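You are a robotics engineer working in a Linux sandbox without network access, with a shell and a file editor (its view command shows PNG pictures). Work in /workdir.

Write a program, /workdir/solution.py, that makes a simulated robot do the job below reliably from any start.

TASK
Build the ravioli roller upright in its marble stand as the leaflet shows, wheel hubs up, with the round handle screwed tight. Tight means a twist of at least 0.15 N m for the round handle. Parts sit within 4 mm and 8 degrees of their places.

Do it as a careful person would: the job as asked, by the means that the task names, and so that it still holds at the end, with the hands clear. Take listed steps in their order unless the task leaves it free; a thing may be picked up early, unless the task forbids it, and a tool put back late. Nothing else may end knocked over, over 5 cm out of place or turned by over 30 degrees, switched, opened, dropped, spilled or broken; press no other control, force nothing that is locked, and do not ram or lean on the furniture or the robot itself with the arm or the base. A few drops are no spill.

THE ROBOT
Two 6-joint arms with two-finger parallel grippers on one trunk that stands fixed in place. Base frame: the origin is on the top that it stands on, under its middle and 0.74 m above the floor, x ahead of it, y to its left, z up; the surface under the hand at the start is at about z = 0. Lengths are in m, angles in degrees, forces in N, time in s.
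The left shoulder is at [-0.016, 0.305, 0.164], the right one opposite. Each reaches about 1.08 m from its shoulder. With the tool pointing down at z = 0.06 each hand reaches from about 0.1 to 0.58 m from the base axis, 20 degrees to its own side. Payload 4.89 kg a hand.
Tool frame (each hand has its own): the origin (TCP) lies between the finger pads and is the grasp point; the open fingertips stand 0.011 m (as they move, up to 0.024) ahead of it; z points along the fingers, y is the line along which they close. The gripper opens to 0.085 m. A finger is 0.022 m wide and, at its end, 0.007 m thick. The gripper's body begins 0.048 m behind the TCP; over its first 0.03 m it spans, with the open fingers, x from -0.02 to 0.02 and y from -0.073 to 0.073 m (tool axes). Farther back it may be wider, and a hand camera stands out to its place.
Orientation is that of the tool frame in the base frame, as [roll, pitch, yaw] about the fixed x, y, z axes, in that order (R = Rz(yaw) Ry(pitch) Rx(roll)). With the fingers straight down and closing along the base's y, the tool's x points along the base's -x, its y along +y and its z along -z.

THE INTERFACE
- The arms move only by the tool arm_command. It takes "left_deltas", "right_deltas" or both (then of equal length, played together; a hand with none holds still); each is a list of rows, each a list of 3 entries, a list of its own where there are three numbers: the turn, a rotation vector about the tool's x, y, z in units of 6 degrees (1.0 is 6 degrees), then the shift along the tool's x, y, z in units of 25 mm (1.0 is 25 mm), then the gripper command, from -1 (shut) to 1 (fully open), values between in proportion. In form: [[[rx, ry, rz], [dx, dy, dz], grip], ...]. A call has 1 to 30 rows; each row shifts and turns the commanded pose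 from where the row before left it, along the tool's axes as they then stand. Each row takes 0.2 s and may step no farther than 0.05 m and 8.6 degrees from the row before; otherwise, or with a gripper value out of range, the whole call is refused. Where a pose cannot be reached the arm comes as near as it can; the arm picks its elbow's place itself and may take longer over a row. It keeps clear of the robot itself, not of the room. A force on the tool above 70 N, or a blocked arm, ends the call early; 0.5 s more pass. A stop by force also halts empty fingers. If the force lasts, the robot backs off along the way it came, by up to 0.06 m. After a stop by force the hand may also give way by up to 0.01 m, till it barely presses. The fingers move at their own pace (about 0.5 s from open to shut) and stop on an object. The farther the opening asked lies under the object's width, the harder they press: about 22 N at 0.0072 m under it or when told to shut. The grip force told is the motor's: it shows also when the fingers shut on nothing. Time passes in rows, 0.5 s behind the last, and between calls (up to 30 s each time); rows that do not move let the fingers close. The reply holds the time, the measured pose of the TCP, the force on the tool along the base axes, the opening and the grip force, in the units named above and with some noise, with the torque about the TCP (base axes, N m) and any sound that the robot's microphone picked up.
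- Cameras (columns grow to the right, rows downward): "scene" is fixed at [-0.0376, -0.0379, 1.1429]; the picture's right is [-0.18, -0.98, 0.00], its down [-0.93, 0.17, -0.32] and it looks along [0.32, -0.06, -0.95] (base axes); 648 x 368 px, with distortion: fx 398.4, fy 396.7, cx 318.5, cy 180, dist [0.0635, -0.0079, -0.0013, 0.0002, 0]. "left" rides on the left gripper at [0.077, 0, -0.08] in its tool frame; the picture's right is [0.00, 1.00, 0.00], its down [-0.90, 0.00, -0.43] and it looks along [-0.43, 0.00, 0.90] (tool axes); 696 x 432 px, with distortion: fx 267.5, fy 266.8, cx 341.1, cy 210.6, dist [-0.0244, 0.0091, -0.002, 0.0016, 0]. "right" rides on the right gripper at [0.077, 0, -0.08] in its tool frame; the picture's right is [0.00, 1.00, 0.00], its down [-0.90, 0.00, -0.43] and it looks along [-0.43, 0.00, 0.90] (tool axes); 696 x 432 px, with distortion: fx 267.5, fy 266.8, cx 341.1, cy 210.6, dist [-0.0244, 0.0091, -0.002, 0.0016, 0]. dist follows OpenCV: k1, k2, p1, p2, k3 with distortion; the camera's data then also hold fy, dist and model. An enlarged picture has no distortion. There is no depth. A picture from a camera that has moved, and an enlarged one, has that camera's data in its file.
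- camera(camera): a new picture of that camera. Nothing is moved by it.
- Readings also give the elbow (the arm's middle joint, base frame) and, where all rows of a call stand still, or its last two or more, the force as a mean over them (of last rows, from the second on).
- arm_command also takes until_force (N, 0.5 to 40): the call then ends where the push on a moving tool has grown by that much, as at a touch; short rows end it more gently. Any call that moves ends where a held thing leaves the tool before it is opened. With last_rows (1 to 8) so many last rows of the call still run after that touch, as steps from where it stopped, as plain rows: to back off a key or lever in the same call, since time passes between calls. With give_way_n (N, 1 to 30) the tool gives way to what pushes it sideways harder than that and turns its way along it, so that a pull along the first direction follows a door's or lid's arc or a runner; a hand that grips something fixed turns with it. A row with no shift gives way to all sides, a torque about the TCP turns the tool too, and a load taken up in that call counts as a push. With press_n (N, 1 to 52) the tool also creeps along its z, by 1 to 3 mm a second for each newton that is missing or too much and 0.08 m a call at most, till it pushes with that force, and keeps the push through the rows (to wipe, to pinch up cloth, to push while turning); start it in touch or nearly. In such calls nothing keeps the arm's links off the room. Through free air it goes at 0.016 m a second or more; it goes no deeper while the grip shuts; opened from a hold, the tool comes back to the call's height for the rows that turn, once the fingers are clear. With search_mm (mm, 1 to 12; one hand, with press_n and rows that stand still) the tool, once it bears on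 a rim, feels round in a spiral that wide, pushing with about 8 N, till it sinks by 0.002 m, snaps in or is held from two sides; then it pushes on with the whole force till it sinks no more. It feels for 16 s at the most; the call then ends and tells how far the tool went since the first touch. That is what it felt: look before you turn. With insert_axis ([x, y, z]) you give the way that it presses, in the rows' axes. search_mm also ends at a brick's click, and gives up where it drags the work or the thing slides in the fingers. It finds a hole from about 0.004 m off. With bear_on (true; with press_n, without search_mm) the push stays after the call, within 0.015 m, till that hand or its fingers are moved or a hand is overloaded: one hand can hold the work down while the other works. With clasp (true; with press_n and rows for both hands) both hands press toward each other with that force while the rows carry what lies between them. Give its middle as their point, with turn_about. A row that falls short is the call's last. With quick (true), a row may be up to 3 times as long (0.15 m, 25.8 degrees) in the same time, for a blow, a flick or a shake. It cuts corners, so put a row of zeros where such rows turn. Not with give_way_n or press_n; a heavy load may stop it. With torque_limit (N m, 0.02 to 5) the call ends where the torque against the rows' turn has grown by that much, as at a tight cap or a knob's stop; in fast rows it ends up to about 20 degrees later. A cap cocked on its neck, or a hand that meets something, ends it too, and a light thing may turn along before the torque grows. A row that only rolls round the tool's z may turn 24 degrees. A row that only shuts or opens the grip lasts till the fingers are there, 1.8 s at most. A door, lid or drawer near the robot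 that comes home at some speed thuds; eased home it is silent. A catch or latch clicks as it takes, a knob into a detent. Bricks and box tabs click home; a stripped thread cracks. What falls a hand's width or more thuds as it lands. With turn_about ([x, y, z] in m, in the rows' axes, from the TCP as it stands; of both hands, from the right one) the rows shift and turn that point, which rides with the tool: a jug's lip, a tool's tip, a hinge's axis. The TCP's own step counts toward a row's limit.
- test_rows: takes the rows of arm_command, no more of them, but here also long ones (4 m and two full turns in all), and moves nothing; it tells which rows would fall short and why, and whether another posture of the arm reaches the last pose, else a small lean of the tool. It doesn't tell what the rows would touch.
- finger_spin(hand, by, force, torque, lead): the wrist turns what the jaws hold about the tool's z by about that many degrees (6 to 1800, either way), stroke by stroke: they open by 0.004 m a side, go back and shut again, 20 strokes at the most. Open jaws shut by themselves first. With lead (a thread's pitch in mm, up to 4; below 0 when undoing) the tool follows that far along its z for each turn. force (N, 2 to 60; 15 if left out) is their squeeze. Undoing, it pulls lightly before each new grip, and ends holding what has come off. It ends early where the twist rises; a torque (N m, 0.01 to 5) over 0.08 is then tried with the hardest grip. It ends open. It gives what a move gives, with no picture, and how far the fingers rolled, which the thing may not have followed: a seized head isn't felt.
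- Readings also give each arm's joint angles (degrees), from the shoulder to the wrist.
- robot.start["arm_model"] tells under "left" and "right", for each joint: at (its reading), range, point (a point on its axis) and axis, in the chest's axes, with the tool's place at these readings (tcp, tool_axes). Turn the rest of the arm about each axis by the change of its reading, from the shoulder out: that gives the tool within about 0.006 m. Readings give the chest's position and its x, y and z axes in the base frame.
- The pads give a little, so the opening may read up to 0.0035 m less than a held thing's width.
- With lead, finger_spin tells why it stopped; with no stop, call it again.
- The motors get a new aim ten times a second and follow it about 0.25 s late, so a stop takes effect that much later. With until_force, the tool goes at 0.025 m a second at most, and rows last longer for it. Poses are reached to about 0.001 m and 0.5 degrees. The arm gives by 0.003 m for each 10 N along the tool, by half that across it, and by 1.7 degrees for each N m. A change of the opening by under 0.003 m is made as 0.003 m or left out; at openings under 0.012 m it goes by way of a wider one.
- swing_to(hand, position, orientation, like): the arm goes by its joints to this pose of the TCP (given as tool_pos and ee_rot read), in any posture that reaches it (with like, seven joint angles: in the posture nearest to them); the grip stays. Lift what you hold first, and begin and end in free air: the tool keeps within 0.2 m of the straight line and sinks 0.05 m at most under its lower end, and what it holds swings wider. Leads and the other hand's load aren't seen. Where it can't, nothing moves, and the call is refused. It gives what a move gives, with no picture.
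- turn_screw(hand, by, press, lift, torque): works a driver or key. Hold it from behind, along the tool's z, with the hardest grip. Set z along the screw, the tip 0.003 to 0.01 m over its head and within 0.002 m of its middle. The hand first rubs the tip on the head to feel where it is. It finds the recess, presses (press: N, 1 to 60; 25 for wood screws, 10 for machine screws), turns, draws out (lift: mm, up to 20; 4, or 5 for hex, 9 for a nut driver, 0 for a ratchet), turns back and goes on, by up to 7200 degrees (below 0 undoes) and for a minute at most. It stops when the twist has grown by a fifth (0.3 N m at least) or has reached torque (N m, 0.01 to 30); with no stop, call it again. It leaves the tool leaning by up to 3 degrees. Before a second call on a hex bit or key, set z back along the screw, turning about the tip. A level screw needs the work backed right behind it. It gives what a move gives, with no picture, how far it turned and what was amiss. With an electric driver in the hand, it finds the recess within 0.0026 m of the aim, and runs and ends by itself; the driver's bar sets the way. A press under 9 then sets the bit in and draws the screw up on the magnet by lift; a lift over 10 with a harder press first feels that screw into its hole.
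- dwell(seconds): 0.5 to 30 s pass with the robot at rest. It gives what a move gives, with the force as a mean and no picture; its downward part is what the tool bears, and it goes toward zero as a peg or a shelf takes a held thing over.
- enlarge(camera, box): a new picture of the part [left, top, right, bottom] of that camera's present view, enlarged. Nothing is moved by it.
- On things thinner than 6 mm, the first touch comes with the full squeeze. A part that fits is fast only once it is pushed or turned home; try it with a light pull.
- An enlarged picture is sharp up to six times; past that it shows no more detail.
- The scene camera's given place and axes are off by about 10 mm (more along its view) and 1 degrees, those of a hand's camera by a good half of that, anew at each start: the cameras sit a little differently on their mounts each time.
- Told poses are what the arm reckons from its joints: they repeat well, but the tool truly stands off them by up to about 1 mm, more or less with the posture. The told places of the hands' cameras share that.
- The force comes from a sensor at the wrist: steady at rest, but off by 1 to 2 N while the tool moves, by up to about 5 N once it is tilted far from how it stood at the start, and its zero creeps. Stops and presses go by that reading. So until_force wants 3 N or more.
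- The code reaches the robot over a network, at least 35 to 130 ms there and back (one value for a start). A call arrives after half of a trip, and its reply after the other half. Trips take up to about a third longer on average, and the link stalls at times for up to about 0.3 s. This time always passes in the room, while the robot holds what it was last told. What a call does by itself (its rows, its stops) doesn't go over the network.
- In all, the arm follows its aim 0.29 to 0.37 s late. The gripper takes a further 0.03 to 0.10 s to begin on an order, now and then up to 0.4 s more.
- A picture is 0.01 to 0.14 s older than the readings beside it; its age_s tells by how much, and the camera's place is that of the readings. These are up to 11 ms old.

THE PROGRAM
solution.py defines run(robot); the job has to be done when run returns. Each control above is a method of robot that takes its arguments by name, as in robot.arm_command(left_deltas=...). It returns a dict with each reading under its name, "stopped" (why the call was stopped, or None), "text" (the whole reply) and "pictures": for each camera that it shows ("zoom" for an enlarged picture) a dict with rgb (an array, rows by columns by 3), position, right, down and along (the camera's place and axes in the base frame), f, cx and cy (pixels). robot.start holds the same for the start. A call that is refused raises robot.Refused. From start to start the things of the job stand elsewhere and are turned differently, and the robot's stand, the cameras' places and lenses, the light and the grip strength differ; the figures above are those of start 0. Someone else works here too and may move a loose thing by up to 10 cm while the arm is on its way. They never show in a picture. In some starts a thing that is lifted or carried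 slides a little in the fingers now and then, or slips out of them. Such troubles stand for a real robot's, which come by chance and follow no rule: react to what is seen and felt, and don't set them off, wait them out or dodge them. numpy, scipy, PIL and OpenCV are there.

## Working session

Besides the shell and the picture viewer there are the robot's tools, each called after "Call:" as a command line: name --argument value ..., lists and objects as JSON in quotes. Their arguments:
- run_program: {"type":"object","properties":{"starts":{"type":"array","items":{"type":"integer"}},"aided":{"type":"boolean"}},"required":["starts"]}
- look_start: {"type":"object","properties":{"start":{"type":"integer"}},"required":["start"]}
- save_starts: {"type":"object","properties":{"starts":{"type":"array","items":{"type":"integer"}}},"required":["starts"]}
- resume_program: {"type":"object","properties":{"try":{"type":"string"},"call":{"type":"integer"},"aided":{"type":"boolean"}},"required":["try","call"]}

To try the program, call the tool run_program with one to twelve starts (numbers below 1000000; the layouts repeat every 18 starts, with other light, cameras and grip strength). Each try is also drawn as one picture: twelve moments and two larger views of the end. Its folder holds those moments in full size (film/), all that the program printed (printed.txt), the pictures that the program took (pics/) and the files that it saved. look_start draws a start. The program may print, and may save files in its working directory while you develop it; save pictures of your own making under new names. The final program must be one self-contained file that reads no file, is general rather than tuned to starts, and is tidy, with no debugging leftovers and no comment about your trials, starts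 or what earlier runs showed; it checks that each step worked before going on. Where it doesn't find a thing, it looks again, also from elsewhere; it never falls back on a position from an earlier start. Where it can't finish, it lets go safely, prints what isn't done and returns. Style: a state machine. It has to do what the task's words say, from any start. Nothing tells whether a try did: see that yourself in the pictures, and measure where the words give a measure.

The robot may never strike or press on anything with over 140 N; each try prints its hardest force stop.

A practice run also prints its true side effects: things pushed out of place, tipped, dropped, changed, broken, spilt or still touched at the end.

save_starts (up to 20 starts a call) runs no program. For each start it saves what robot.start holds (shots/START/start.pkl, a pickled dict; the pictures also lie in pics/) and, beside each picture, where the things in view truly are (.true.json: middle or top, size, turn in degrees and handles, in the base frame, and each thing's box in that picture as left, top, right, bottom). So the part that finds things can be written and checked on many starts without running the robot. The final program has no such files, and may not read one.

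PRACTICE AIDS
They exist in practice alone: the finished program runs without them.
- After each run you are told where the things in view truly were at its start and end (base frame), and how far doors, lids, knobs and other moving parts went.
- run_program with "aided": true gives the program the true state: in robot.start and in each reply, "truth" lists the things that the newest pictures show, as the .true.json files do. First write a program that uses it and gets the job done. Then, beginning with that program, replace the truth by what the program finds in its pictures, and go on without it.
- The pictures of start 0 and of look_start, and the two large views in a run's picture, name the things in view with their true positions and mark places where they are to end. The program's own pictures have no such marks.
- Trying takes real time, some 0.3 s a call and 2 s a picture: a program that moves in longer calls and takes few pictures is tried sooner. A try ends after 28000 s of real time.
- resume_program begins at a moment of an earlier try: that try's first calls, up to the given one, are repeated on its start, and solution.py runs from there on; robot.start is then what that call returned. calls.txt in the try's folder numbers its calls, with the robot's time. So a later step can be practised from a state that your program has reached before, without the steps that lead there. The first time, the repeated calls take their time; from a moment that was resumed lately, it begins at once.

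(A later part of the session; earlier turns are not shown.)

```bash
cd /workdir && cat src/10_head.py src/20_model.py
```

```text
"""Builds the ravioli roller upright in its marble stand.

The hand cameras find the parts and are calibrated on the marble's pattern. Wheels and spacers
are held with the hand leaning, so that the rod passes in front of it and each can be carried
down to its seat. A part that can't be taken that way where it lies is first set on a free spot.
Every move is checked against a model of the robot and of the things around it.
"""
import itertools
from collections import Counter, namedtuple
from contextlib import suppress
from enum import Enum, auto
from functools import cached_property

import cv2
import numpy as np
from scipy.optimize import least_squares
from scipy.spatial.transform import Rotation

MM = 0.001
EYE = np.eye(3)
UP = EYE[2]
HANDS = ("left", "right")
SIDE = {"left": 1, "right": -1}

# The parts. A part's frame has its origin in the middle of its foot and z along its axis.
Shape = namedtuple("Shape", "name height width hue")
SHAPES = {
    "axle": Shape("axle", 0.240, 0.022, 0.47),
    "wheel": Shape("fluted wheel", 0.013, 0.020, 0.78),
    "long": Shape("long spacer", 0.030, 0.025, 0.62),
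    "short": Shape("short spacer", 0.016, 0.025, 0.47),
    "handle": Shape("round handle", 0.070, 0.026, 0.47),
}
LEAFLET = ("axle", "wheel", "long", "wheel", "short", "wheel", "short", "wheel", "long", "wheel", "handle")
AXLE_WOOD = 0.072
WHEEL_RADIUS = 0.028
RIM_HEIGHT = 0.0018
ROD_RADIUS = 0.004
BORE_RADIUS = 0.0045
THREAD_PITCH_MM = 1.25
BOARD_HALF = np.array([0.15, 0.31])
BOARD_TOP = 0.012
STAND_HALF = 0.068
STAND_TOP = BOARD_TOP + 0.040
SOCKET_FLOOR = STAND_TOP - 0.028
TIP_HEIGHT = SOCKET_FLOOR + SHAPES["axle"].height


class Setback(Exception):
    """A step did not work; the state machine decides how to go on."""


# ---------------------------------------------------------------- frames

def unit(v):
    v = np.asarray(v, float)
    return v / np.linalg.norm(v, axis=-1, keepdims=True)


def turn(rotation_vector):
    return Rotation.from_rotvec(rotation_vector).as_matrix()


def turn_of(matrix):
    return Rotation.from_matrix(matrix).as_rotvec()


def about(axis, degrees):
    return turn(np.asarray(axis, float) * np.radians(degrees))


def angle_between(a, b):
    return np.degrees(np.arccos(np.clip(unit(a) @ unit(b), -1, 1)))


def axes_along(z):
    """Axes whose third one is z, with the first one as near to straight up as it can be."""
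    z = unit(z)
    x = UP if abs(z[2]) < 0.7 else EYE[0]
    x = unit(x - z * (x @ z))
    return np.column_stack([x, np.cross(z, x), z])


class Pose:
    def __init__(self, p=(0, 0, 0), R=EYE):
        self.p, self.R = np.array(p, float), np.array(R, float)

    def __matmul__(self, other):
        return Pose(self.p + self.R @ other.p, self.R @ other.R)

    def inverse(self):
        return Pose(-self.R.T @ self.p, self.R.T)

    def apply(self, points):
        return np.asarray(points) @ self.R.T + self.p

    def local(self, points):
        return (np.asarray(points) - self.p) @ self.R

    def shifted(self, by):
        return Pose(self.p + by, self.R)

    def spun(self, degrees):
        return Pose(self.p, self.R @ about(UP, degrees))

    def toward(self, other, share):
        return Pose(self.p + (other.p - self.p) * share, self.R @ turn(turn_of(self.R.T @ other.R) * share))

    def gap(self, other):
        """Distance and angle in degrees to another pose."""
        return np.linalg.norm(other.p - self.p), np.degrees(np.linalg.norm(turn_of(self.R.T @ other.R)))

    @property
    def z(self):
        return self.R[:, 2]


def tool_axes(azimuth, lean):
    """The tool pointing down with its camera toward the azimuth, then leaning so that the camera rises."""
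    return about(UP, azimuth) @ np.diag([1.0, -1.0, -1.0]) @ about(EYE[1], lean)


# ---------------------------------------------------------------- the robot's shape

UPPER_ARM, FOREARM, WRIST_OFFSET, WRIST_LINK, TOOL_LENGTH = 0.425, 0.392, 0.134, 0.100, 0.242
JOINT_LOW = np.array([-160.0, -85.0, 15.0, -58.0, 18.0, -170.0])
JOINT_HIGH = np.array([160.0, 100.0, 160.0, 255.0, 162.0, 170.0])
CAMERA_MOUNT = Pose([0.077, 0, -0.08], np.column_stack([[0, 1, 0], unit([-0.9026, 0, -0.4305]),
                                                        unit([-0.4305, 0, 0.9026])]))
FULL_OPENING = 0.085


def arm_base(hand):
    return np.array([0.06, 0.42 * SIDE[hand], 0.164])


def forward(hand, joints):
    """For rows of joint angles: TCP places, tool axes and the links as capsules (end, end, radius)."""
    side, base = SIDE[hand], arm_base(hand)
    q = np.radians(np.atleast_2d(joints)).T[:, :, None]
    out = EYE[0] * np.cos(q[0]) - side * EYE[1] * np.sin(q[0])
    across = np.cross(UP, out)
    inner = -side * across
    link = [out * np.sin(a) + UP * np.cos(a) for a in (q[1], q[1] + q[2], q[1] + q[2] - q[3] + np.pi / 2)]
    elbow = base + UPPER_ARM * link[0]
    wrist = elbow + FOREARM * link[1]
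    centre = wrist + WRIST_OFFSET * inner + WRIST_LINK * link[2]
    z = inner * np.cos(q[4]) - np.cross(link[2], across) * np.sin(q[4])
    x = -link[2] * np.cos(q[5]) + side * np.cross(z, link[2]) * np.sin(q[5])
    shoulder = base + 0 * out
    capsules = [(shoulder - 0.12 * UP, shoulder + 0.02 * UP, 0.094),
                (shoulder, shoulder + 0.158 * inner, 0.075),
                (shoulder + 0.138 * inner, elbow + 0.138 * inner, 0.055),
                (elbow + 0.02 * inner, elbow + 0.147 * inner, 0.060),
                (elbow + 0.007 * inner, wrist + 0.007 * inner, 0.042),
                (wrist - 0.013 * inner, wrist + 0.127 * inner, 0.043),
                (centre - 0.112 * link[2], centre + 0.010 * link[2], 0.043),
                (centre - 0.020 * z, centre + 0.080 * z, 0.043)]
    return centre + TOOL_LENGTH * z, np.stack([x, np.cross(z, x), z], -1), capsules


def tool_pose(hand, joints):
    p, R, _ = forward(hand, joints)
    return Pose(p[0], R[0])


def inverse(hand, poses):
    """Rows of joint angles for tool poses, elbow up; NaN where a pose is out of reach."""
    side = SIDE[hand]
    R = np.array([pose.R for pose in poses])
    x, z = R[:, :, 0], R[:, :, 2]
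    centre = np.array([pose.p for pose in poses]) - TOOL_LENGTH * z - arm_base(hand)

    def dot(a, b):
        return (a * b).sum(-1)

    with np.errstate(invalid="ignore", divide="ignore"):
        heading = np.arctan2(centre[:, 1], centre[:, 0]) + side * np.arcsin(WRIST_OFFSET / np.hypot(*centre.T[:2]))
        out = np.column_stack([np.cos(heading), np.sin(heading), 0 * heading])
        across = np.cross(UP, out)
        link = unit(np.cross(z, across))
        wrist = centre - WRIST_LINK * link
        reach, height = dot(wrist, out), wrist[:, 2]
        bend = np.arccos((reach ** 2 + height ** 2 - UPPER_ARM ** 2 - FOREARM ** 2) / (2 * UPPER_ARM * FOREARM))
        lift = np.arctan2(reach, height) - np.arctan2(FOREARM * np.sin(bend), UPPER_ARM + FOREARM * np.cos(bend))
        pitch = lift + bend + np.pi / 2 - np.arctan2(dot(link, out), link[:, 2])
        q = np.degrees(np.column_stack([-side * heading, lift, bend, (pitch + 1.3) % (2 * np.pi) - 1.3,
                                        np.arccos(-side * dot(z, across)),
                                        -side * np.arctan2(dot(np.cross(-link, x), z), dot(-link, x))]))
        q[~((q >= JOINT_LOW) & (q <= JOINT_HIGH)).all(1)] = np.nan
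    return q


def fingertip(opening):
    """How far the fingertips stand ahead of the TCP."""
    return 0.024 - 0.057 + np.sqrt(0.057 ** 2 - (opening / 2 - 0.0064) ** 2)


def hand_spheres(opening):
    """The hand as rows of x, y, z, radius and the room that each sphere is to be given."""
    half, tip = opening / 2 / MM, fingertip(opening) / MM
    outer, inner = np.array([half + 24, tip - 49]), np.array([half + 6.5, tip - 43])
    finger = [(x, half + y, tip, 0, 0) for x in (-11, 0, 11) for y in (0, 7)]
    finger += [(x, half + 3.5, tip - z, 3.5, 0) for x in (-8, 0, 8) for z in (3.5, 10, 17, 25, 33)]
    finger += [(0, half + 7, tip - z, 8, 0) for z in (12, 22, 32)]
    for x in (-8, 8):
        finger += [(x, *inner, 8, 2), (x, *outer, 9, 2), (x, *(inner + (13, -67)) / 2, 11, 2)]
        finger += [(x, *(outer + ((64, -68) - outer) * t), 11, 2) for t in (0.5, 1)]
    rows = finger + [(x, -y, z, r, room) for x, y, z, r, room in finger]
    rows += [(0, y, -68, 20, 2) for y in (-22, 0, 22)]
    rows += [(-43, y, z, 13, 3) for y in (-7, 7) for z in (-74, -94)]
    rows += [(-54, y, z, 0, 3) for y in (-14, 14) for z in (-63, -104)]
    rows += [(0, 0, z, 41, 4) for z in (-105, -130)]
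    rows += [(79, 0, -82, 21, 2), (50, 0, -99, 10, 2)]
    return np.array(rows, float) * MM


class Solid:
    """A box or a cylinder along z, with rounded edges; a cylinder of no radius is a capsule."""

    def __init__(self, pose, half, rounding=0.0):
        self.pose, self.half, self.rounding = pose, np.array(half, float), rounding
        extent = self.half if len(half) == 3 else self.half[[0, 0, 1]]
        self.reach = np.abs(pose.R) @ extent + rounding

    @classmethod
    def capsule(cls, a, b, radius):
        a, b = np.ravel(a), np.ravel(b)
        return cls(Pose((a + b) / 2, axes_along(b - a)), (0, np.linalg.norm(b - a) / 2), radius)

    def distance(self, points):
        p = np.abs(self.pose.local(points))
        if len(self.half) == 2:
            p = np.stack([np.hypot(p[..., 0], p[..., 1]), p[..., 2]], -1)
        p -= self.half
        return np.linalg.norm(np.maximum(p, 0), axis=-1) + np.minimum(p.max(-1), 0) - self.rounding

    def hides(self, points, eye, margin):
        """Which points lie behind the solid, made smaller by the margin, as seen from the eye."""
        start = self.pose.local(points)
        way = self.pose.local(eye) - start + 1e-12
        half = self.half + self.rounding - margin
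        if len(half) == 3:
            ends = (np.array([-half, half])[:, None] - start) / way
        else:
            square, lead = (way[:, :2] ** 2).sum(1), (start * way)[:, :2].sum(1)
            root = np.sqrt(np.maximum(lead ** 2 - square * ((start[:, :2] ** 2).sum(1) - half[0] ** 2), 0))
            ends = np.array([np.column_stack([(end * root - lead) / square, (end * half[1] - start[:, 2]) / way[:, 2]])
                             for end in (-1, 1)])
        return np.maximum(ends.min(0).max(1), 0) < np.minimum(ends.max(0).min(1), 1)


def link_solids(hand, joints):
    return [Solid.capsule(*capsule) for capsule in forward(hand, joints)[2]]


def arm_solids(hand, joints):
    tool = tool_pose(hand, joints)
    return link_solids(hand, joints) + [Solid(tool @ Pose([0.02, 0, -0.10]), (0.08, 0.04, 0.045)),
                                        Solid(tool @ Pose([0, 0, -0.03]), (0.02, 0.075, 0.054))]


def gripper_solids(tool, opening):
    """The gripper as its own camera sees it, a little larger than it is."""
    half, tip = opening / 2 / MM, fingertip(opening) / MM
    bars = [((half + 3.5, tip + 2), (half + 3.5, tip - 40), 13, 5.5),
            ((half + 10, tip - 4), (half + 14, tip - 50), 15, 9),
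            ((half + 7, tip - 38), (13, -67), 21, 7),
            ((half + 22, tip - 42), (64, -68), 16, 12),
            ((20, -48), (20, -100), 24, 24)]
    solids = []
    for (a, b, width, thickness), side in itertools.product(bars, (-1, 1)):
        a, b = (np.array([0, y * side, z]) * MM for y, z in (a, b))
        along = unit(b - a)
        solids.append(Solid(tool @ Pose((a + b) / 2, np.column_stack([EYE[0], np.cross(along, EYE[0]), along])),
                            (width * MM, thickness * MM, np.linalg.norm(b - a) / 2)))
    return solids


POST = [Solid(Pose([-0.002, 0, 0.04]), (0.052, 0.04)),
        Solid(Pose([-0.03, 0, 0.098]), (0.104, 0.032, 0.016)),
        Solid.capsule([-0.007, 0, 0.1], [-0.23, 0, 1.1], 0.03)]
CEILING = 0.82      # the arms stay under the head of the camera's post


# ---------------------------------------------------------------- what stands around

class Part:
    def __init__(self, kind, pose):
        self.kind, self.shape, self.pose = kind, SHAPES[kind], pose

    @property
    def middle(self):
        return self.pose.apply([0, 0, (AXLE_WOOD if self.kind == "axle" else self.shape.height) / 2])

    def solids(self):
        def piece(low, high, *across):
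            return Solid(self.pose @ Pose([0, 0, (low + high) / 2]), (*across, (high - low) / 2))

        half, height = self.shape.width / 2, self.shape.height
        if self.kind == "axle":
            return [piece(0, AXLE_WOOD, half, half), piece(AXLE_WOOD, height, ROD_RADIUS)]
        if self.kind == "wheel":
            return [piece(0, 0.0035, WHEEL_RADIUS), piece(0, height, half)]
        return [piece(0, height, half)]

    def spheres(self):
        """The part in its own frame, in the form of hand_spheres."""
        half, height = self.shape.width / 2, self.shape.height
        if self.kind == "wheel":
            rows = [(0.02 * np.cos(a), 0.02 * np.sin(a), 0.004, 0.01) for a in np.arange(8) * np.pi / 4]
        elif self.kind == "axle":
            rows = [(0, 0, z, 0.016 if z < AXLE_WOOD else 0.008) for z in np.arange(0.01, height, 0.015)]
        else:
            rows = [(0, 0, z, half * 1.2) for z in np.arange(0.007, height, 0.008)]
        return np.column_stack([rows, np.zeros(len(rows))])


class Scene:
    """What is known of the things on the table."""

    def __init__(self, fixed_camera):
        self.fixed_camera = Solid(Pose(fixed_camera), (0, 0), 0.05)
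        self.board = None
        self.stand = None
        self.surveyed = False
        self.loose = []
        self.built = []
        self.unchecked = []         # a part that was let go on the roller and is not yet known to sit right
        self.clutter = []
        self.floors = [Solid(Pose([0.3, 0, -0.5]), (2, 2, 0.5))]

    def set_board(self, pose):
        self.board = pose
        self.floors[1:] = [Solid(pose, (*BOARD_HALF, BOARD_TOP))]

    def set_stand(self, pose):
        self.stand = pose
        for part in self.built:
            part.pose = pose.shifted(UP * part.pose.p[2])

    def seat(self):
        """Where the foot of the next part is to sit."""
        heights = [AXLE_WOOD if part.kind == "axle" else part.shape.height for part in self.built]
        return self.stand.shifted(UP * (SOCKET_FLOOR + sum(heights)))

    def zones(self):
        """Where the arms keep out: beyond the work space, and around the wall, the leaflet and the cloths."""
        zones = [Solid(Pose([-0.9, 0, 0]), (0.5, 2, 2)), Solid(Pose([0, 0, CEILING + 0.5]), (2, 2, 0.5))]
        zones += [Solid(Pose([0, 1.38 * side, 0]), (2, 0.5, 2)) for side in (-1, 1)]
        if self.board is None:
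            return zones + [Solid(Pose([x, 0, 0]), (0.5, 2, z)) for x, z in ((0.85, 0.27), (1.12, 2))]
        slope = about(EYE[1], -55)
        far, end = BOARD_HALF
        return zones + [
            Solid(self.board @ Pose([0.865, 0, 0]), (0.5, 2, 2)),
            Solid(self.board @ Pose([far + 0.012, 0.255, 0], slope) @ Pose([0.17, 0, -0.1]), (0.175, 0.29, 0.1)),
            Solid(self.board @ Pose([far + 0.14, -0.14, 0]), (0.005, 0.025, 0.02), 0.09),
            Solid(self.board @ Pose([0.1, -end - 0.24, 0]), (0.15, 0.12, 0.04), 0.04)]

    def things(self, without=()):
        solids = list(POST)
        if self.stand is not None and self.stand not in without:
            solids.append(Solid(self.stand, (STAND_HALF, STAND_HALF, STAND_TOP)))
        for part in self.loose + self.built + self.unchecked:
            if part not in without:
                solids += part.solids()
        return solids

    def solids(self, without=()):
        unseen = [] if self.surveyed else [Solid(Pose(), (2, 2, 0.08))]
        return self.floors + self.zones() + self.things(without) + self.clutter + unseen + [self.fixed_camera]

    def support(self, points):
        """Height of the surface under points."""
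        on_board = (np.abs(self.board.local(points)[..., :2]) < BOARD_HALF).all(-1)
        on_stand = (np.abs(self.stand.local(points)[..., :2]) < STAND_HALF).all(-1)
        return np.maximum(on_board * BOARD_TOP, on_stand * STAND_TOP)


ARM_ROOM = 0.010
ENOUGH_ROOM = 0.030


def arm_spheres(capsules):
    """Spheres along the capsules: their centres by posture, their radii and their links' numbers."""
    centres, radii, links = [], [], []
    for number, (a, b, radius) in enumerate(capsules):
        count = int(np.linalg.norm(a[0] - b[0]) / 0.04) + 2
        centres += [a + (b - a) * t for t in np.linspace(0, 1, count)]
        radii += [radius] * count
        links += [number] * count
    return np.stack(centres, 1), np.array(radii), np.array(links)


def clearance(hand, joints, spheres, solids):
    """The least spare room of each posture, with these spheres on the tool; below zero it is not safe."""
    joints = np.atleast_2d(joints)
    result = np.full(len(joints), -1.0)
    valid = ~np.isnan(joints).any(1)
    if not valid.any():
        return result
    p, R, capsules = forward(hand, joints[valid])
    centres, radii, links = arm_spheres(capsules)
    moving = links >= 2
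    points = np.concatenate([centres[:, moving], np.einsum("nij,kj->nki", R, spheres[:, :3]) + p[:, None]], 1)
    radii = np.concatenate([radii[moving] + ARM_ROOM, spheres[:, 3] + spheres[:, 4]])
    links = np.concatenate([links[moving], np.full(len(spheres), len(capsules))])
    room = np.full(points.shape[:2], ENOUGH_ROOM)
    for solid in solids:
        near = (np.abs(points - solid.pose.p) < solid.reach + (radii + ENOUGH_ROOM)[:, None]).all(-1)
        if near.any():
            room[near] = np.minimum(room[near], solid.distance(points[near]) - radii[np.nonzero(near)[1]])
    for number, first in ((0, 5), (1, 5), (2, 5), (4, 8)):
        a, b, radius = capsules[number]
        offset, span = points[:, links >= first] - a[:, None], (b - a)[:, None]
        share = np.clip((offset * span).sum(-1) / (span * span).sum(-1), 0, 1)
        gap = np.linalg.norm(offset - share[..., None] * span, axis=-1) - radius - radii[links >= first] - 0.004
        room[:, links >= first] = np.minimum(room[:, links >= first], gap)
    result[valid] = room.min(1)
    return result


# ---------------------------------------------------------------- paths

TRAVEL_ROOM = 0.012
JOINT_LEVER = np.array([1.0, 1.0, 0.8, 0.5, 0.45, 0.2])


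def joint_distance(a, b):
    return np.linalg.norm((np.asarray(a) - b) * JOINT_LEVER, axis=-1)


def plan_path(hand, start, goal, spheres, solids, rng):
    """Corners of a free path in joint space, or None."""
    at_ends = clearance(hand, [start, goal], spheres, solids)

    def free(a, b):
        steps = np.linspace(a, b, int(joint_distance(a, b) / 1.2) + 2)
        wanted = np.minimum.reduce([np.full(len(steps), TRAVEL_ROOM)] + [
            room - MM + joint_distance(steps, end) * 0.0006 for end, room in zip((start, goal), at_ends)])
        return all((clearance(hand, steps[k], spheres, solids) >= wanted[k]).all()
                   for k in (slice(4, None, 8), slice(None)) if len(steps[k]))

    def shortened(path):
        kept = [0]
        while kept[-1] < len(path) - 1:
            kept.append(next(k for k in range(len(path) - 1, kept[-1], -1)
                             if k == kept[-1] + 1 or free(path[kept[-1]], path[k])))
        return [path[k] for k in kept]

    if free(start, goal):
        return [start, goal]
    ends = [tool_pose(hand, q) for q in (start, goal)]
    for height in (0.16, 0.24, 0.32, 0.40):
        raised = inverse(hand, [pose.shifted(UP * max(height - pose.p[2], 0.01)) for pose in ends])
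        path = [start, *raised[~np.isnan(raised).any(1)], goal]
        if all(free(a, b) for a, b in zip(path, path[1:])):
            return shortened(path)

    low = np.maximum(np.minimum(start, goal) - (35, 45, 45, 50, 45, 50), JOINT_LOW)
    high = np.minimum(np.maximum(start, goal) + (35, 20, 25, 50, 45, 50), JOINT_HIGH)
    trees = ([[start]], [[goal]])
    for attempt in range(500):
        grown, other = trees[attempt % 2], trees[1 - attempt % 2]
        aim = rng.uniform(low, high)
        branch = min(grown, key=lambda path: joint_distance(path[-1], aim))
        new = branch[-1] + (aim - branch[-1]) * min(1, rng.uniform(6, 30) / joint_distance(branch[-1], aim))
        if not free(branch[-1], new):
            continue
        grown.append(branch + [new])
        meeting = min(other, key=lambda path: joint_distance(path[-1], new))
        if free(new, meeting[-1]):
            path = grown[-1] + meeting[::-1]
            return shortened(path if attempt % 2 == 0 else path[::-1])
    return None
```

```bash
cd /workdir && cat src/25_view.py src/30_arm.py
```

```text
# ---------------------------------------------------------------- pictures

FAINT = 0.07        # the contrast at which an edge counts half


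class View:
    """An undistorted picture, the place of its camera and the solids that may hide things in it."""

    def __init__(self, picture, tool, mount, white, screens):
        self.rgb, self.focal, self.centre = picture["rgb"], picture["f"], np.array([picture["cx"], picture["cy"]])
        self.tool, self.camera, self.white, self.screens = tool, tool @ mount, white, screens
        self.size = np.array(self.rgb.shape[1::-1])
        self.smoothed = {}

    def project(self, points):
        local = self.camera.local(points)
        return local[..., :2] / np.maximum(local[..., 2:], MM) * self.focal + self.centre

    def rays(self, pixels):
        flat = (np.asarray(pixels, float) - self.centre) / self.focal
        return np.concatenate([flat, np.ones_like(flat[..., :1])], -1) @ self.camera.R.T

    def on_level(self, pixels, height):
        rays = self.rays(pixels)
        return self.camera.p + rays * (height - self.camera.p[2]) / np.minimum(rays[..., 2:], -MM)

    def pixel_size(self, point):
        return max(self.camera.local(point)[2], 0.01) / self.focal

    def shows(self, points):
        pixels = self.project(points)
        shown = ((pixels > 3) & (pixels < self.size - 4)).all(1)
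        low, high = np.minimum(points.min(0), self.camera.p), np.maximum(points.max(0), self.camera.p)
        for solid in self.screens:
            if (solid.pose.p + solid.reach > low).all() and (solid.pose.p - solid.reach < high).all():
                shown &= ~solid.hides(points, self.camera.p, MM)
        return shown

    def sample(self, image, points):
        """The image's values where a two-dimensional array of points shows."""
        pixels = self.project(points).astype(np.float32)
        return cv2.remap(image, pixels[..., 0], pixels[..., 1], cv2.INTER_LINEAR, borderMode=cv2.BORDER_REPLICATE)

    def cover(self, points, grown=0.0):
        """Mask of the convex outline of the points, grown by so many pixels."""
        mask = np.zeros(self.rgb.shape[:2], np.uint8)
        hull = cv2.convexHull(np.clip(self.project(points), -4000, 4000).round().astype(np.int32))
        cv2.fillConvexPoly(mask, hull, 1)
        cv2.polylines(mask, [hull], True, 1, int(2 * grown) + 1)
        return mask > 0

    def balanced(self, blur):
        return (cv2.GaussianBlur(self.rgb.astype(np.float32), (0, 0), blur) + 6) / self.white

    @cached_property
    def colours(self):
        """Warmth (red over blue: high on wood and brass) and hue (0 on red, 1 on yellow)."""
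        red, green, blue = cv2.split(np.log(self.balanced(1.0)))
        return red - blue, (green - blue) / np.maximum(red - blue, 0.1)

    def tones(self, blur):
        """Brightness and two colour ratios, scaled so that their steps are contrasts."""
        blur = 2 ** (round(2 * np.log2(max(blur, 1.0))) / 2)
        if blur not in self.smoothed:
            red, green, blue = cv2.split(self.balanced(blur))
            light = (red + green + blue) / 3
            total = light + 0.08
            tones = cv2.merge([np.sqrt(total) * 2.5, 1.5 * (red - blue) / total, (2 * green - red - blue) / total])
            self.smoothed[blur] = tones * 2.5 * blur
        return self.smoothed[blur]

    def edge_field(self, blur):
        """Strength (0 to 1) and doubled direction of the edge at each pixel, as complex numbers."""
        key = ("field", round(2 * np.log2(max(blur, 1.0))))
        if key not in self.smoothed:
            tones = self.tones(blur)
            slope = (cv2.Sobel(tones, -1, 1, 0) + 1j * cv2.Sobel(tones, -1, 0, 1)) / 8
            field = (slope ** 2).sum(2) / ((np.abs(slope) ** 2).sum(2) + FAINT ** 2)
            field[[0, -1]] = field[:, [0, -1]] = 0
            self.smoothed[key] = field.astype(np.complex64)
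        return self.smoothed[key]


def white_of(rgb):
    """The colour of the brightest large things in a picture: the table, the marble and the paper."""
    smooth = cv2.GaussianBlur(rgb.astype(np.float32), (0, 0), 2) + 6
    bright = smooth.min(2)
    return np.median(smooth[bright >= np.percentile(bright, 70)], 0)


# ---------------------------------------------------------------- the outlines of things

# bodies: corner points of convex pieces; creases: other edges; solids: what hides the figure's own edges;
# spacing: how far apart the edges are sampled; bulk: corner points of all that is wood or brass
Figure = namedtuple("Figure", "bodies creases solids spacing bulk", defaults=[None])


def ring(radius, height):
    angles = np.linspace(0, 2 * np.pi, 49)
    return np.column_stack([radius * np.cos(angles), radius * np.sin(angles), 0 * angles + height])


def turned(*profile):
    return np.vstack([ring(radius * MM, height * MM) for radius, height in profile])


def rectangle(half_x, half_y, height, rounding=0.0):
    angles = np.radians([90 * corner + part for corner in range(4) for part in (1, 30, 60, 89)] + [1])
    x, y = np.cos(angles), np.sin(angles)
    return np.column_stack([np.sign(x) * (half_x - rounding) + rounding * x,
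                            np.sign(y) * (half_y - rounding) + rounding * y, 0 * x + height])


def part_figure(kind):
    def solid(low, high, *across):
        return Solid(Pose([0, 0, (low + high) / 2 * MM]), np.array([*across, (high - low) / 2]) * MM)

    if kind == "axle":
        wood = np.vstack([rectangle(half, half, z, 0.002) for half, z in
                          ((0.009, 0), (0.011, 0.002), (0.011, AXLE_WOOD - 0.002), (0.009, AXLE_WOOD))])
        return Figure([wood, turned((4, 72), (4, 239))], [], [solid(1, 71, 10.5, 10.5), solid(71, 239, 4)], 0.003, wood)
    if kind == "handle":
        bodies = [turned((10.5, 0), (10.5, 15)), turned((11.3, 15), (13, 22), (13, 62.5), (10.8, 68.5), (9, 70))]
        return Figure(bodies, [], [solid(0, 68.5, 10.5), solid(22, 62.5, 13)], 0.002, np.vstack(bodies))
    half, height = SHAPES[kind].width / 2, SHAPES[kind].height
    rings = [ring(radius, z) for radius in (half, BORE_RADIUS) for z in (0, height)]
    core = solid(0, height / MM, half / MM)
    if kind == "wheel":
        rim = ring(WHEEL_RADIUS, RIM_HEIGHT)
        return Figure([], [rim, *rings], [core, solid(1.3, 2.3, 26)], 0.0015, np.vstack([rim, rings[1]]))
    return Figure([np.vstack(rings[:2])], rings, [core], 0.0015, np.vstack(rings[:2]))


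FIGURES = {kind: part_figure(kind) for kind in SHAPES}
RIM_FIGURE = FIGURES["wheel"]._replace(creases=FIGURES["wheel"].creases[:1])
BORE_FIGURE = FIGURES["wheel"]._replace(creases=FIGURES["wheel"].creases[-2:], spacing=0.0005)
TIP_FIGURE = Figure([turned((4, -1.35), (4, -6))], [ring(0.00265, 0), ring(ROD_RADIUS, -0.00135)], [], 0.0005)
STAND_FIGURE = Figure([], [rectangle(half, half, STAND_TOP - MM) for half in (STAND_HALF, 0.012)], [], 0.006)
BOARD_FIGURE = Figure([], [rectangle(*BOARD_HALF, BOARD_TOP - MM, 0.012)], [], 0.015)


def visible_edges(view, figure, pose):
    """Points on the edges that the view should show of a figure, and the directions across these edges."""
    eye = pose.local(view.camera.p)
    lines = list(figure.creases)
    for body in figure.bodies:
        local = view.camera.local(pose.apply(body))
        hull = cv2.convexHull((local[:, :2] / np.maximum(local[:, 2:], MM)).astype(np.float32), returnPoints=False)
        lines.append(body[np.append(hull, hull[0])])
    points, tangents = [], []
    for line in lines:
        steps = np.diff(line, axis=0)
        ends = np.cumsum(np.linalg.norm(steps, axis=1))
        marks = np.arange(figure.spacing / 2, ends[-1], figure.spacing)
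        piece = np.searchsorted(ends, marks)
        tangents.append(unit(steps[piece]))
        points.append(line[piece + 1] - tangents[-1] * (ends[piece] - marks)[:, None])
    points, tangents = np.vstack(points), np.vstack(tangents)
    across = np.cross(unit(points - eye), tangents)
    shown = (np.linalg.norm(across, axis=1) > 0.25) & view.shows(pose.apply(points))
    for solid in figure.solids:
        shown &= ~solid.hides(points, eye, 0.3 * MM)
    return pose.apply(points[shown]), unit(across[shown]) @ pose.R.T


def edge_scores(views, figure, pose, shifts, blur):
    """How well the pictures show the figure's edges, from 0 to 1, for each shift of the pose."""
    total, count = np.zeros(len(shifts)), 10
    for view in views:
        points, across = visible_edges(view, figure, pose)
        if not len(points):
            continue
        tangents = np.cross(unit(points - view.camera.p), across)
        normals = (view.project(points + tangents * 0.1 * MM) - view.project(points)) @ [1j, -1]
        field = view.edge_field(blur / view.pixel_size(points.mean(0)))
        x, y, z = (view.camera.local(points).T.astype(np.float32)[:, None]
                   + (shifts @ view.camera.R).T.astype(np.float32)[:, :, None])
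        scale = view.focal / np.maximum(z, MM)
        columns, rows = (np.clip(v * scale + np.float32(middle + 0.5), 0, size - 1).astype(np.int32)
                         for v, middle, size in zip((x, y), view.centre, view.size))
        total += (field[rows, columns] @ (np.conj(normals) / np.abs(normals)).astype(np.complex64) ** 2).real
        count += len(points)
    return total / count


def grid(reach, step, axes=EYE[:2]):
    marks = np.arange(-int(reach / step), int(reach / step) + 1) * step
    flat = np.stack(np.meshgrid(marks, marks), -1).reshape(-1, 2)
    return flat[np.linalg.norm(flat, axis=1) <= reach] @ axes


def search(views, figure, poses, shifts, blur):
    """Each pose shifted to where it fits best, the best first."""
    scores = [edge_scores(views, figure, pose, shifts, blur) for pose in poses]
    order = sorted(range(len(poses)), key=lambda k: -scores[k].max())
    return [poses[k].shifted(shifts[scores[k].argmax()]) for k in order]


def edge_gaps(view, points, across, reach):
    """How far across each point the nearest clear edge lies, and how far it can be trusted."""
    pixel = view.pixel_size(points.mean(0))
    reach = max(reach, 3.5 * pixel)
    marks = np.linspace(-reach, reach, 41)
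    profiles = view.sample(view.tones(reach / pixel / 7), points[:, None] + across[:, None] * marks[:, None])
    contrast = np.linalg.norm(profiles[:, 4:] - profiles[:, :-4], axis=2) * pixel / (marks[4] - marks[0])
    before, here, after = contrast[:, :-2], contrast[:, 1:-1], contrast[:, 2:]
    marks = marks[3:-3]
    trust = (here > before) * (here >= after) * here ** 2 / (here ** 2 + FAINT ** 2)
    best = np.arange(len(points)), (trust * here ** 0.3 * np.exp(-1.5 * (marks / reach) ** 2)).argmax(1)
    between = (after - before)[best] / np.maximum(2 * (2 * here - before - after)[best], 1e-9)
    return marks[best[1]] + np.clip(between, -1, 1) * (marks[1] - marks[0]), trust[best], reach


def refine(views, figure, pose, pivot, leeway, reach, axes=EYE):
    """Moves a figure onto the edges in the pictures.

    leeway tells how far it is likely to be off: three shifts along the axes (mm) and three turns
    about them (degrees), through the pivot.
    """
    spread = np.concatenate([np.multiply(leeway[:3], MM), np.radians(leeway[3:])])
    twist = np.zeros(6)

    def moved():
        turning = turn(axes @ twist[3:])
        return Pose(pivot + axes @ twist[:3] + turning @ (pose.p - pivot), turning @ pose.R)

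    for share in (1, 0.7, 0.45, 0.3, 0.2, 0.2):
        rows = []
        for view in views:
            points, across = visible_edges(view, figure, moved())
            if len(points):
                gaps, trust, used = edge_gaps(view, points, across, max(reach * share, 0.6 * MM))
                lever = np.cross(points - pivot - axes @ twist[:3], across)
                rows.append(np.column_stack([across @ axes, lever @ axes, gaps, trust, 0 * gaps + used / 4]))
        if not rows:
            break
        rows = np.vstack(rows)
        effect, (gaps, trust, scatter) = rows[:, :6], rows[:, 6:].T
        step = np.zeros(6)
        for softness in (4, 2, 1, 1):
            weights = trust / (1 + ((gaps - effect @ step) / (softness * scatter)) ** 2) ** 2
            weighted = effect.T * weights / scatter ** 2 * 25 / len(gaps)
            step = np.linalg.solve(weighted @ effect + np.diag(spread ** -2), weighted @ gaps - twist / spread ** 2)
        twist += step
    return moved()


def edge_score(views, figure, pose):
    return edge_scores(views, figure, pose, np.zeros((1, 3)), 0.2 * MM)[0]


# ---------------------------------------------------------------- moving an arm

ROW_SHIFT, ROW_TURN, MOST_ROWS = 0.025, 6.0, 30
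PARKED = np.array([80.0, -42.0, 102.0, 60.0, 90.0, 60.0])


class Arm:
    """One arm with its hand, its camera and what it holds."""

    def __init__(self, robot, hand, scene, readings):
        self.robot, self.hand, self.scene, self.readings = robot, hand, scene, readings
        self.other = None
        self.mount = CAMERA_MOUNT
        self.calibrated = False
        self.lens = robot.start["pictures"][hand]
        self.white = white_of(self.lens["rgb"])
        self.asked_opening = FULL_OPENING
        self.held = None            # the part in the fingers
        self.in_hand = None         # its pose in the tool frame
        self.failed_grasps = []
        self.rng = np.random.default_rng(0)

    def reading(self, name):
        return np.array(self.readings[f"{self.hand}_{name}"], float)

    @property
    def pose(self):
        return Pose(self.reading("tool_pos"), Rotation.from_euler("xyz", self.reading("ee_rot"), True).as_matrix())

    @property
    def joints(self):
        return self.reading("joint angles")[[0, 1, 3, 4, 5, 6]]

    @property
    def opening(self):
        return float(self.reading("opening"))

    def call(self, control, **arguments):
        reply = getattr(self.robot, control)(**arguments)
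        self.readings.update(reply)
        return reply

    def spheres(self):
        spheres = hand_spheres(self.opening)
        if self.held is None:
            return spheres
        load = self.held.spheres()
        load[:, :3] = self.in_hand.apply(load[:, :3])
        return np.vstack([spheres, load])

    def obstacles(self, without=(), other_parked=True):
        joints = PARKED if other_parked else self.other.joints
        return self.scene.solids(without) + arm_solids(self.other.hand, joints)

    def look(self, point=None, radius=None, without=()):
        """A view of all that the camera sees, or of what lies within a radius of a point."""
        size = np.array(self.lens["rgb"].shape[1::-1])
        low, high = np.zeros(2), size
        if point is not None:
            whole = View(self.lens, self.pose, self.mount, self.white, [])
            pixels = whole.project(Pose(point, axes_along(point - whole.camera.p)).apply(ring(radius, 0)))
            low, high = np.clip(pixels.min(0), 0, size - 60), np.clip(pixels.max(0), 60, size)
        picture = self.robot.enlarge(camera=self.hand, box=[int(v) for v in (*low, *high)])["pictures"]["zoom"]
        screens = (gripper_solids(self.pose, self.opening) + link_solids(self.hand, self.joints)
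                   + arm_solids(self.other.hand, self.other.joints) + self.scene.things(without))
        if self.held is not None and self.held not in without:
            screens += Part(self.held.kind, self.pose @ self.in_hand).solids()
        return View(picture, self.pose, self.mount, self.white, screens)

    def rows(self, poses):
        """Rows for arm_command that lead through the poses."""
        rows, at = [], self.pose
        grip = float(np.clip(2 * self.asked_opening / FULL_OPENING - 1, -1, 1))
        for goal in poses:
            distance, angle = at.gap(goal)
            count, start = int(max(distance / 0.049, angle / 8.4)) + 1, at
            for k in range(count):
                after = start.toward(goal, (k + 1) / count)
                step = at.inverse() @ after
                rows.append([(np.degrees(turn_of(step.R)) / ROW_TURN).tolist(), (step.p / ROW_SHIFT).tolist(), grip])
                at = after
        return rows

    def command(self, poses, **options):
        """Runs one call; tells why it ended early, or None."""
        return self.call("arm_command", **{f"{self.hand}_deltas": self.rows(poses)}, **options)["stopped"]

    def follow(self, poses):
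        count = -(-len(poses) // (MOST_ROWS - 3))
        for chunk in np.array_split(np.arange(len(poses)), count):
            stopped = self.command([poses[k] for k in chunk])
            distance, angle = self.pose.gap(poses[chunk[-1]])
            if stopped or distance > 0.008 or angle > 4:
                raise Setback(f"the {self.hand} arm did not get where it was sent ({stopped})")

    def between(self, goal, step):
        start = self.pose
        distance, angle = start.gap(goal)
        count = min(int(max(distance / step, angle / 6)) + 1, MOST_ROWS - 2)
        return [start.toward(goal, (k + 1) / count) for k in range(count)]

    def straight(self, goal, step=0.02):
        self.follow(self.between(goal, step))

    def settle(self, goal):
        """Goes straight to a near pose and takes out what is left of the error."""
        for _ in range(3):
            distance, angle = self.pose.gap(goal)
            if distance < 0.3 * MM and angle < 0.25:
                return
            self.straight(goal, 0.015)

    def feel(self, goal, force=5.0, step=0.004):
        """Goes straight toward a pose till the tool touches something; tells why it stopped, or None."""
        return self.command(self.between(goal, step), until_force=force)

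    def grip(self, opening):
        self.asked_opening = min(opening, FULL_OPENING)
        self.rest()

    def rest(self):
        self.command([self.pose])

    def has_hold(self, width):
        return 0.88 * width - 0.002 < self.opening < 1.05 * width + 0.0015

    def travel(self, joints):
        """Goes to a posture by a free path, after the other arm has made room."""
        self.other.park()
        self.run_path(joints, self.obstacles())

    def park(self):
        if joint_distance(self.joints, PARKED) > 3:
            self.run_path(PARKED, self.obstacles(other_parked=False))

    def run_path(self, goal, solids):
        path = plan_path(self.hand, self.joints, goal, self.spheres(), solids, self.rng)
        if path is None:
            raise Setback(f"no free path for the {self.hand} arm")
        pace = 0.03 if self.held else 0.042
        for a, b in zip(path, path[1:]):
            dense = np.linspace(a, b, 60)
            p, R, _ = forward(self.hand, dense)
            turns = np.degrees(np.linalg.norm(turn_of(R[:-1].transpose(0, 2, 1) @ R[1:]), axis=1))
            effort = np.maximum.reduce([np.linalg.norm(np.diff(p, axis=0), axis=1) / pace, turns / 7.5,
                                        np.abs(np.diff(dense, axis=0)).max(1) / 9])
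            effort = np.concatenate([[0], np.cumsum(effort)])
            marks = np.interp(np.linspace(0, effort[-1], int(effort[-1]) + 2)[1:], effort, np.linspace(0, 1, 60))
            self.follow([tool_pose(self.hand, a + (b - a) * t) for t in marks])
```

```bash
cd /workdir && cat src/40_grasp.py
```

```text
# ---------------------------------------------------------------- choosing grips

Grip = namedtuple("Grip", "lean in_hand width")     # in_hand: the part's pose in the tool frame
Pick = namedtuple("Pick", "arm part grip tool way_in joints cost")
Place = namedtuple("Place", "target way_out joints cost")

FINGER_PLAY = 0.012
APPROACH = 0.06
HOVER = 0.025
AZIMUTHS = np.arange(0, 360, 10)


def make_grip(lean, x, back, height, width):
    """The part's axis, at that height, crosses the pads at x and so far back from their tips."""
    R = tool_axes(0, lean).T
    return Grip(lean, Pose(np.array([x, 0, fingertip(width) - back]) - height * R[:, 2], R), width)


def standing_grip(lean, corner, width):
    """From above, down to the corner's height: the more the hand leans, the nearer to that corner."""
    x = -0.0095 * np.clip(lean / 45, -1, 1)
    return make_grip(lean, x, 0, corner + (0.011 - abs(x)) * abs(np.sin(np.radians(lean))), width)


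def lying_grip(lean, height, width, depth):
    """Across a lying part, with the fingertips reaching that deep under its axis."""
    slant = np.radians(abs(lean) - 90)
    return make_grip(lean, 0, (depth - 0.011 * abs(np.sin(slant))) / np.cos(slant), height, width)


def is_lying(part):
    return abs(part.pose.z[2]) < 0.6


def is_upturned(part):
    return part.kind == "wheel" and part.pose.z[2] < -0.6


def grips_for(part, standing_leans, lying_leans):
    width = part.shape.width
    if is_upturned(part):
        return []
    if part.kind == "axle":
        return [lying_grip(lean, height, width, 0.008) for height in (0.057, 0.048) for lean in lying_leans]
    if is_lying(part) and part.kind != "wheel":
        middle, play = (0.040, 0.012) if part.kind == "handle" else (part.shape.height / 2, 0.0055)
        return [lying_grip(lean, middle + aside, width, depth) for lean in lying_leans
                for aside, depth in ((0, 0.009), (0, 0.005), (play, 0.008), (-play, 0.008))]
    corners = {"wheel": (0.005,), "short": (0.0028, 0.006), "long": (0.006, 0.016), "handle": (0.040,)}[part.kind]
    return [standing_grip(lean, corner, width) for corner in corners for lean in standing_leans]


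def rim_grips(part, leans):
    """Across the rim of a wheel that lies hub down."""
    grips = [standing_grip(lean, 0.004, 2 * WHEEL_RADIUS) for lean in leans]
    return [grip._replace(in_hand=grip.in_hand @ other_end(part)) for grip in grips]


def building_grips(part):
    """Grips with which a part can be put in its place: the rod has to pass in front of the hand's camera."""
    if part.kind == "handle":
        return grips_for(part, (0,), ())
    return grips_for(part, (53, 59), (62, 72, 82) if part.kind == "axle" else (53, 59))


def righting_grips(part):
    """Grips with which a part can be stood upright on the board; a wheel is turned over by its rim."""
    if is_upturned(part):
        return rim_grips(part, (60, -45))
    return [] if part.kind == "axle" else grips_for(part, (20, 0, 30, 40, -20, -35), (50, 60, 40, -45))


def shifting_grips(part):
    """Grips with which a lying part can be laid elsewhere: across it, or by the two ends of a spacer."""
    if is_upturned(part):
        return rim_grips(part, (0, 20, -20, 35))
    grips = grips_for(part, (), (90, -90, 75, 105, -75, -105, 120, -120))
    if grips and part.kind in ("long", "short"):
        across = lying_grip(-90, part.shape.height / 2, part.shape.height, 0)
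        grips.append(across._replace(in_hand=Pose().spun(90) @ across.in_hand))
    return grips


def lying_poses(pose, rolls):
    return [Pose(pose.p, axes_along(pose.z)).spun(side + roll) for side in (180, 0) for roll in rolls]


def other_end(part):
    return Pose([0, 0, part.shape.height], about(EYE[0], 180))


def like_poses(part):
    """All the poses in which the part would lie just as it does."""
    poses = [part.pose]
    if part.kind in ("long", "short"):
        poses.append(part.pose @ other_end(part))
    if is_lying(part):
        rolls = (0,) if part.kind == "axle" else (0, -12, 12, -25, 25, -38, 38)
        return [like for pose in poses for like in lying_poses(pose, rolls)]
    upright = max(poses, key=lambda pose: pose.z[2])
    return [Pose(upright.p, axes_along(upright.z)).spun(azimuth) for azimuth in AZIMUTHS]


def posture_cost(joints):
    """Prefers postures that are far from the joints' limits."""
    spare = np.minimum(joints - JOINT_LOW, JOINT_HIGH - joints)
    return (np.clip(1 - spare / 35, 0, 1) ** 2).sum(-1) + np.abs(joints[..., 5]) / 400


def free_strokes(arm, strokes, grip, solids):
    """Of lists of tool poses, the free ones: number, joints, and the room that is left above the floors."""
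    spheres = hand_spheres(grip.width + FINGER_PLAY)
    joints = inverse(arm.hand, [pose for stroke in strokes for pose in stroke]).reshape(len(strokes), -1, 6)
    numbers = np.nonzero(np.nan_to_num(np.abs(np.diff(joints, axis=1)), nan=360).max((1, 2)) < 45)[0]
    rooms = np.zeros(len(strokes))
    for subset, poses in ((arm.scene.floors, slice(1)), (solids, slice(1)), (solids, slice(None))):
        if len(numbers):
            kept = [solid for solid in subset if subset is not solids or solid not in arm.scene.floors]
            room = clearance(arm.hand, joints[numbers, poses].reshape(-1, 6), spheres, kept)
            rooms[numbers] = room.reshape(len(numbers), -1).min(1)
            numbers = numbers[rooms[numbers] > 0.5 * MM]
    return [(number, joints[number], rooms[number]) for number in numbers]


def find_picks(arms, part, grips, without=()):
    """The ways to take a part where it is, the best first."""
    picks = []
    for arm, (rank, grip) in itertools.product(arms, enumerate(grips)):
        tools = [pose @ grip.in_hand.inverse() for pose in like_poses(part)]
        options = [(tool, way) for tool in tools for way in (UP, unit(0.4 * UP - tool.z)) if tool.z[2] < -0.2]
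        strokes = [[tool.shifted(way * APPROACH * t) for t in (0, 0.15, 0.4, 0.7, 1)] for tool, way in options]
        for k, joints, room in free_strokes(arm, strokes, grip, arm.obstacles((part, *without))) if options else ():
            tool, way = options[k]
            failures = sum(gap < 0.015 and angle < 25 for gap, angle in map(tool.gap, arm.failed_grasps))
            cost = (posture_cost(joints).max() + 4 * max(1 - room / 0.015, 0) ** 2 + 1.5 * rank / len(grips)
                    + 4 * abs(tool.R[2, 1]) + (1 - way[2]) + np.linalg.norm(tool.p - arm_base(arm.hand)))
            if failures < 2:
                picks.append(Pick(arm, part, grip, tool, way, joints[-1], cost + 2 * failures))
    return sorted(picks, key=lambda pick: pick.cost)


def find_places(arm, part, grip, targets, rise):
    """The ways to bring a part straight down to one of these poses and to get clear, the best first."""
    tools = [target @ grip.in_hand.inverse() for target in targets]
    ways = [unit(0.3 * UP - tool.z) * APPROACH for tool in tools]
    strokes = [[tool.shifted(UP * rise * t) for t in (0, 0.25, 0.5, 0.75, 1)] for tool in tools]
    strokes = [stroke[:1] + [tool.shifted(way * t) for t in (0.3, 1, 0.5)] + stroke[1:]
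               for stroke, tool, way in zip(strokes, tools, ways)]
    places = [Place(targets[k], ways[k], joints[-1], posture_cost(joints).max() + 3 * max(1 - room / 0.02, 0) ** 2
                    + joint_distance(joints[-1], arm.joints) / 200)
              for k, joints, room in free_strokes(arm, strokes, grip, arm.obstacles((part,)))]
    return sorted(places, key=lambda place: place.cost)


def building_places(arm, part, grip):
    seat = arm.scene.seat()
    off_centre = np.linalg.norm(grip.in_hand.inverse().p[:2]) > 0.0025 or angle_between(grip.in_hand.z, -UP) > 3
    if part.kind == "handle" and off_centre:
        return []
    if part.kind == "axle":
        return find_places(arm, part, grip, [seat.spun(side) for side in (0, 90, 180, 270)],
                           STAND_TOP + HOVER - SOCKET_FLOOR)
    return find_places(arm, part, grip, [seat.spun(azimuth) for azimuth in AZIMUTHS], TIP_HEIGHT + HOVER - seat.p[2])


def building_pick(arms, part):
    """The best pick after which the part can be put in its place, or None."""
    return next((pick for pick in distinct(find_picks(arms, part, building_grips(part)))
                 if building_places(pick.arm, part, pick.grip)), None)


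def distinct(picks):
    """The best pick for each arm and grip."""
    best = {}
    for pick in picks:
        best.setdefault((pick.arm, id(pick.grip)), pick)
    return list(best.values())


def free_spots(scene, part):
    """Points on the board that are far from other things and from each other, the best first."""
    flat = grid(0.31, 0.02)
    points = scene.board.apply(flat[(np.abs(flat[:, :2]) < BOARD_HALF - 0.04).all(1)] + UP * BOARD_TOP)
    others = scene.things([part]) + scene.clutter + scene.zones()
    room = np.min([solid.distance(points + UP * 0.005) for solid in others], 0)
    merit = np.minimum(room, 0.09) - 0.1 * np.abs(points[:, 0] - 0.33) - 0.05 * np.abs(np.abs(points[:, 1]) - 0.15)
    spots = []
    for k in np.argsort(-merit):
        if room[k] > 0.04 and all(np.linalg.norm(points[k] - spot) > 0.05 for spot in spots):
            spots.append(points[k])
    return spots[:8]


def lying_targets(scene, part, grip, spot):
    middle = spot + UP * part.shape.width / 2
    ways = [about(UP, azimuth) @ EYE[0] for azimuth in AZIMUTHS[::3]]
    feet = [Pose(middle - way * part.shape.height / 2, axes_along(way)) for way in ways]
    targets = [lying_poses(foot, (0,))[int(grip.lean < 0)] for foot in feet]
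    others = scene.things([part]) + scene.clutter + scene.zones()
    load = part.spheres()[:, :3]
    return [target for target in targets if (scene.support(target.apply(load)) == BOARD_TOP).all()
            and min(solid.distance(target.apply(load)).min() for solid in others) > 0.025]


def tilted_targets(grip, spot, tilt):
    """Poses of a wheel that stands on its rim so that it tips onto the spot, hub up."""
    side = -np.sign(grip.lean)
    hinge = Pose([side * WHEEL_RADIUS, 0, 0])
    raised = hinge @ Pose(R=about(EYE[1], side * tilt)) @ hinge.inverse() @ Pose().spun(180)
    return [Pose(spot).spun(azimuth) @ raised for azimuth in AZIMUTHS[::2]]


def at_rest(part, target):
    """The part as it lies after it has been let go at the target."""
    if not is_upturned(part) or target.z[2] < 0:
        return Part(part.kind, target)
    uphill = unit(target.z * [-1, -1, 0])
    return Part(part.kind, Pose([*(target.p + uphill * WHEEL_RADIUS * (1 - target.z[2]))[:2], BOARD_TOP]))


def resting_places(arm, part, grip):
    """Ways to set the part down on free spots, spot by spot: upright if the grip allows it."""
    spots, kept = free_spots(arm.scene, part), 1
    if is_upturned(part) and abs(grip.lean) > 40:
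        choices = [tilted_targets(grip, spot, tilt) for tilt in (62, 66, 71) for spot in spots]
    elif part.kind == "axle" or abs(grip.lean) > 62:
        choices, kept = [lying_targets(arm.scene, part, grip, spot) for spot in spots], None
    else:
        way_up = other_end(part) if is_upturned(part) else Pose()
        choices = [[Pose(spot).spun(azimuth) @ way_up for azimuth in AZIMUTHS[::2]] for spot in spots]
    for targets in filter(None, choices):
        yield from find_places(arm, part, grip, targets, 0.045)[:kept]


def staging_plan(arms, part):
    """A pick and a place after which the part is easier to take, or None."""
    def then_easy(target):
        moved = at_rest(part, target)
        grips = building_grips(moved) + (righting_grips(moved) if moved.pose.z[2] < 0.6 else [])
        return any(pick.cost < 3 + 3 * is_upturned(moved) for pick in find_picks(arms, moved, grips[:2], [part]))

    for grips in (righting_grips(part), shifting_grips(part)):
        for pick in distinct(find_picks(arms, part, grips))[:5]:
            for place in resting_places(pick.arm, part, pick.grip):
                if then_easy(place.target):
                    return pick, place
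    return None
```

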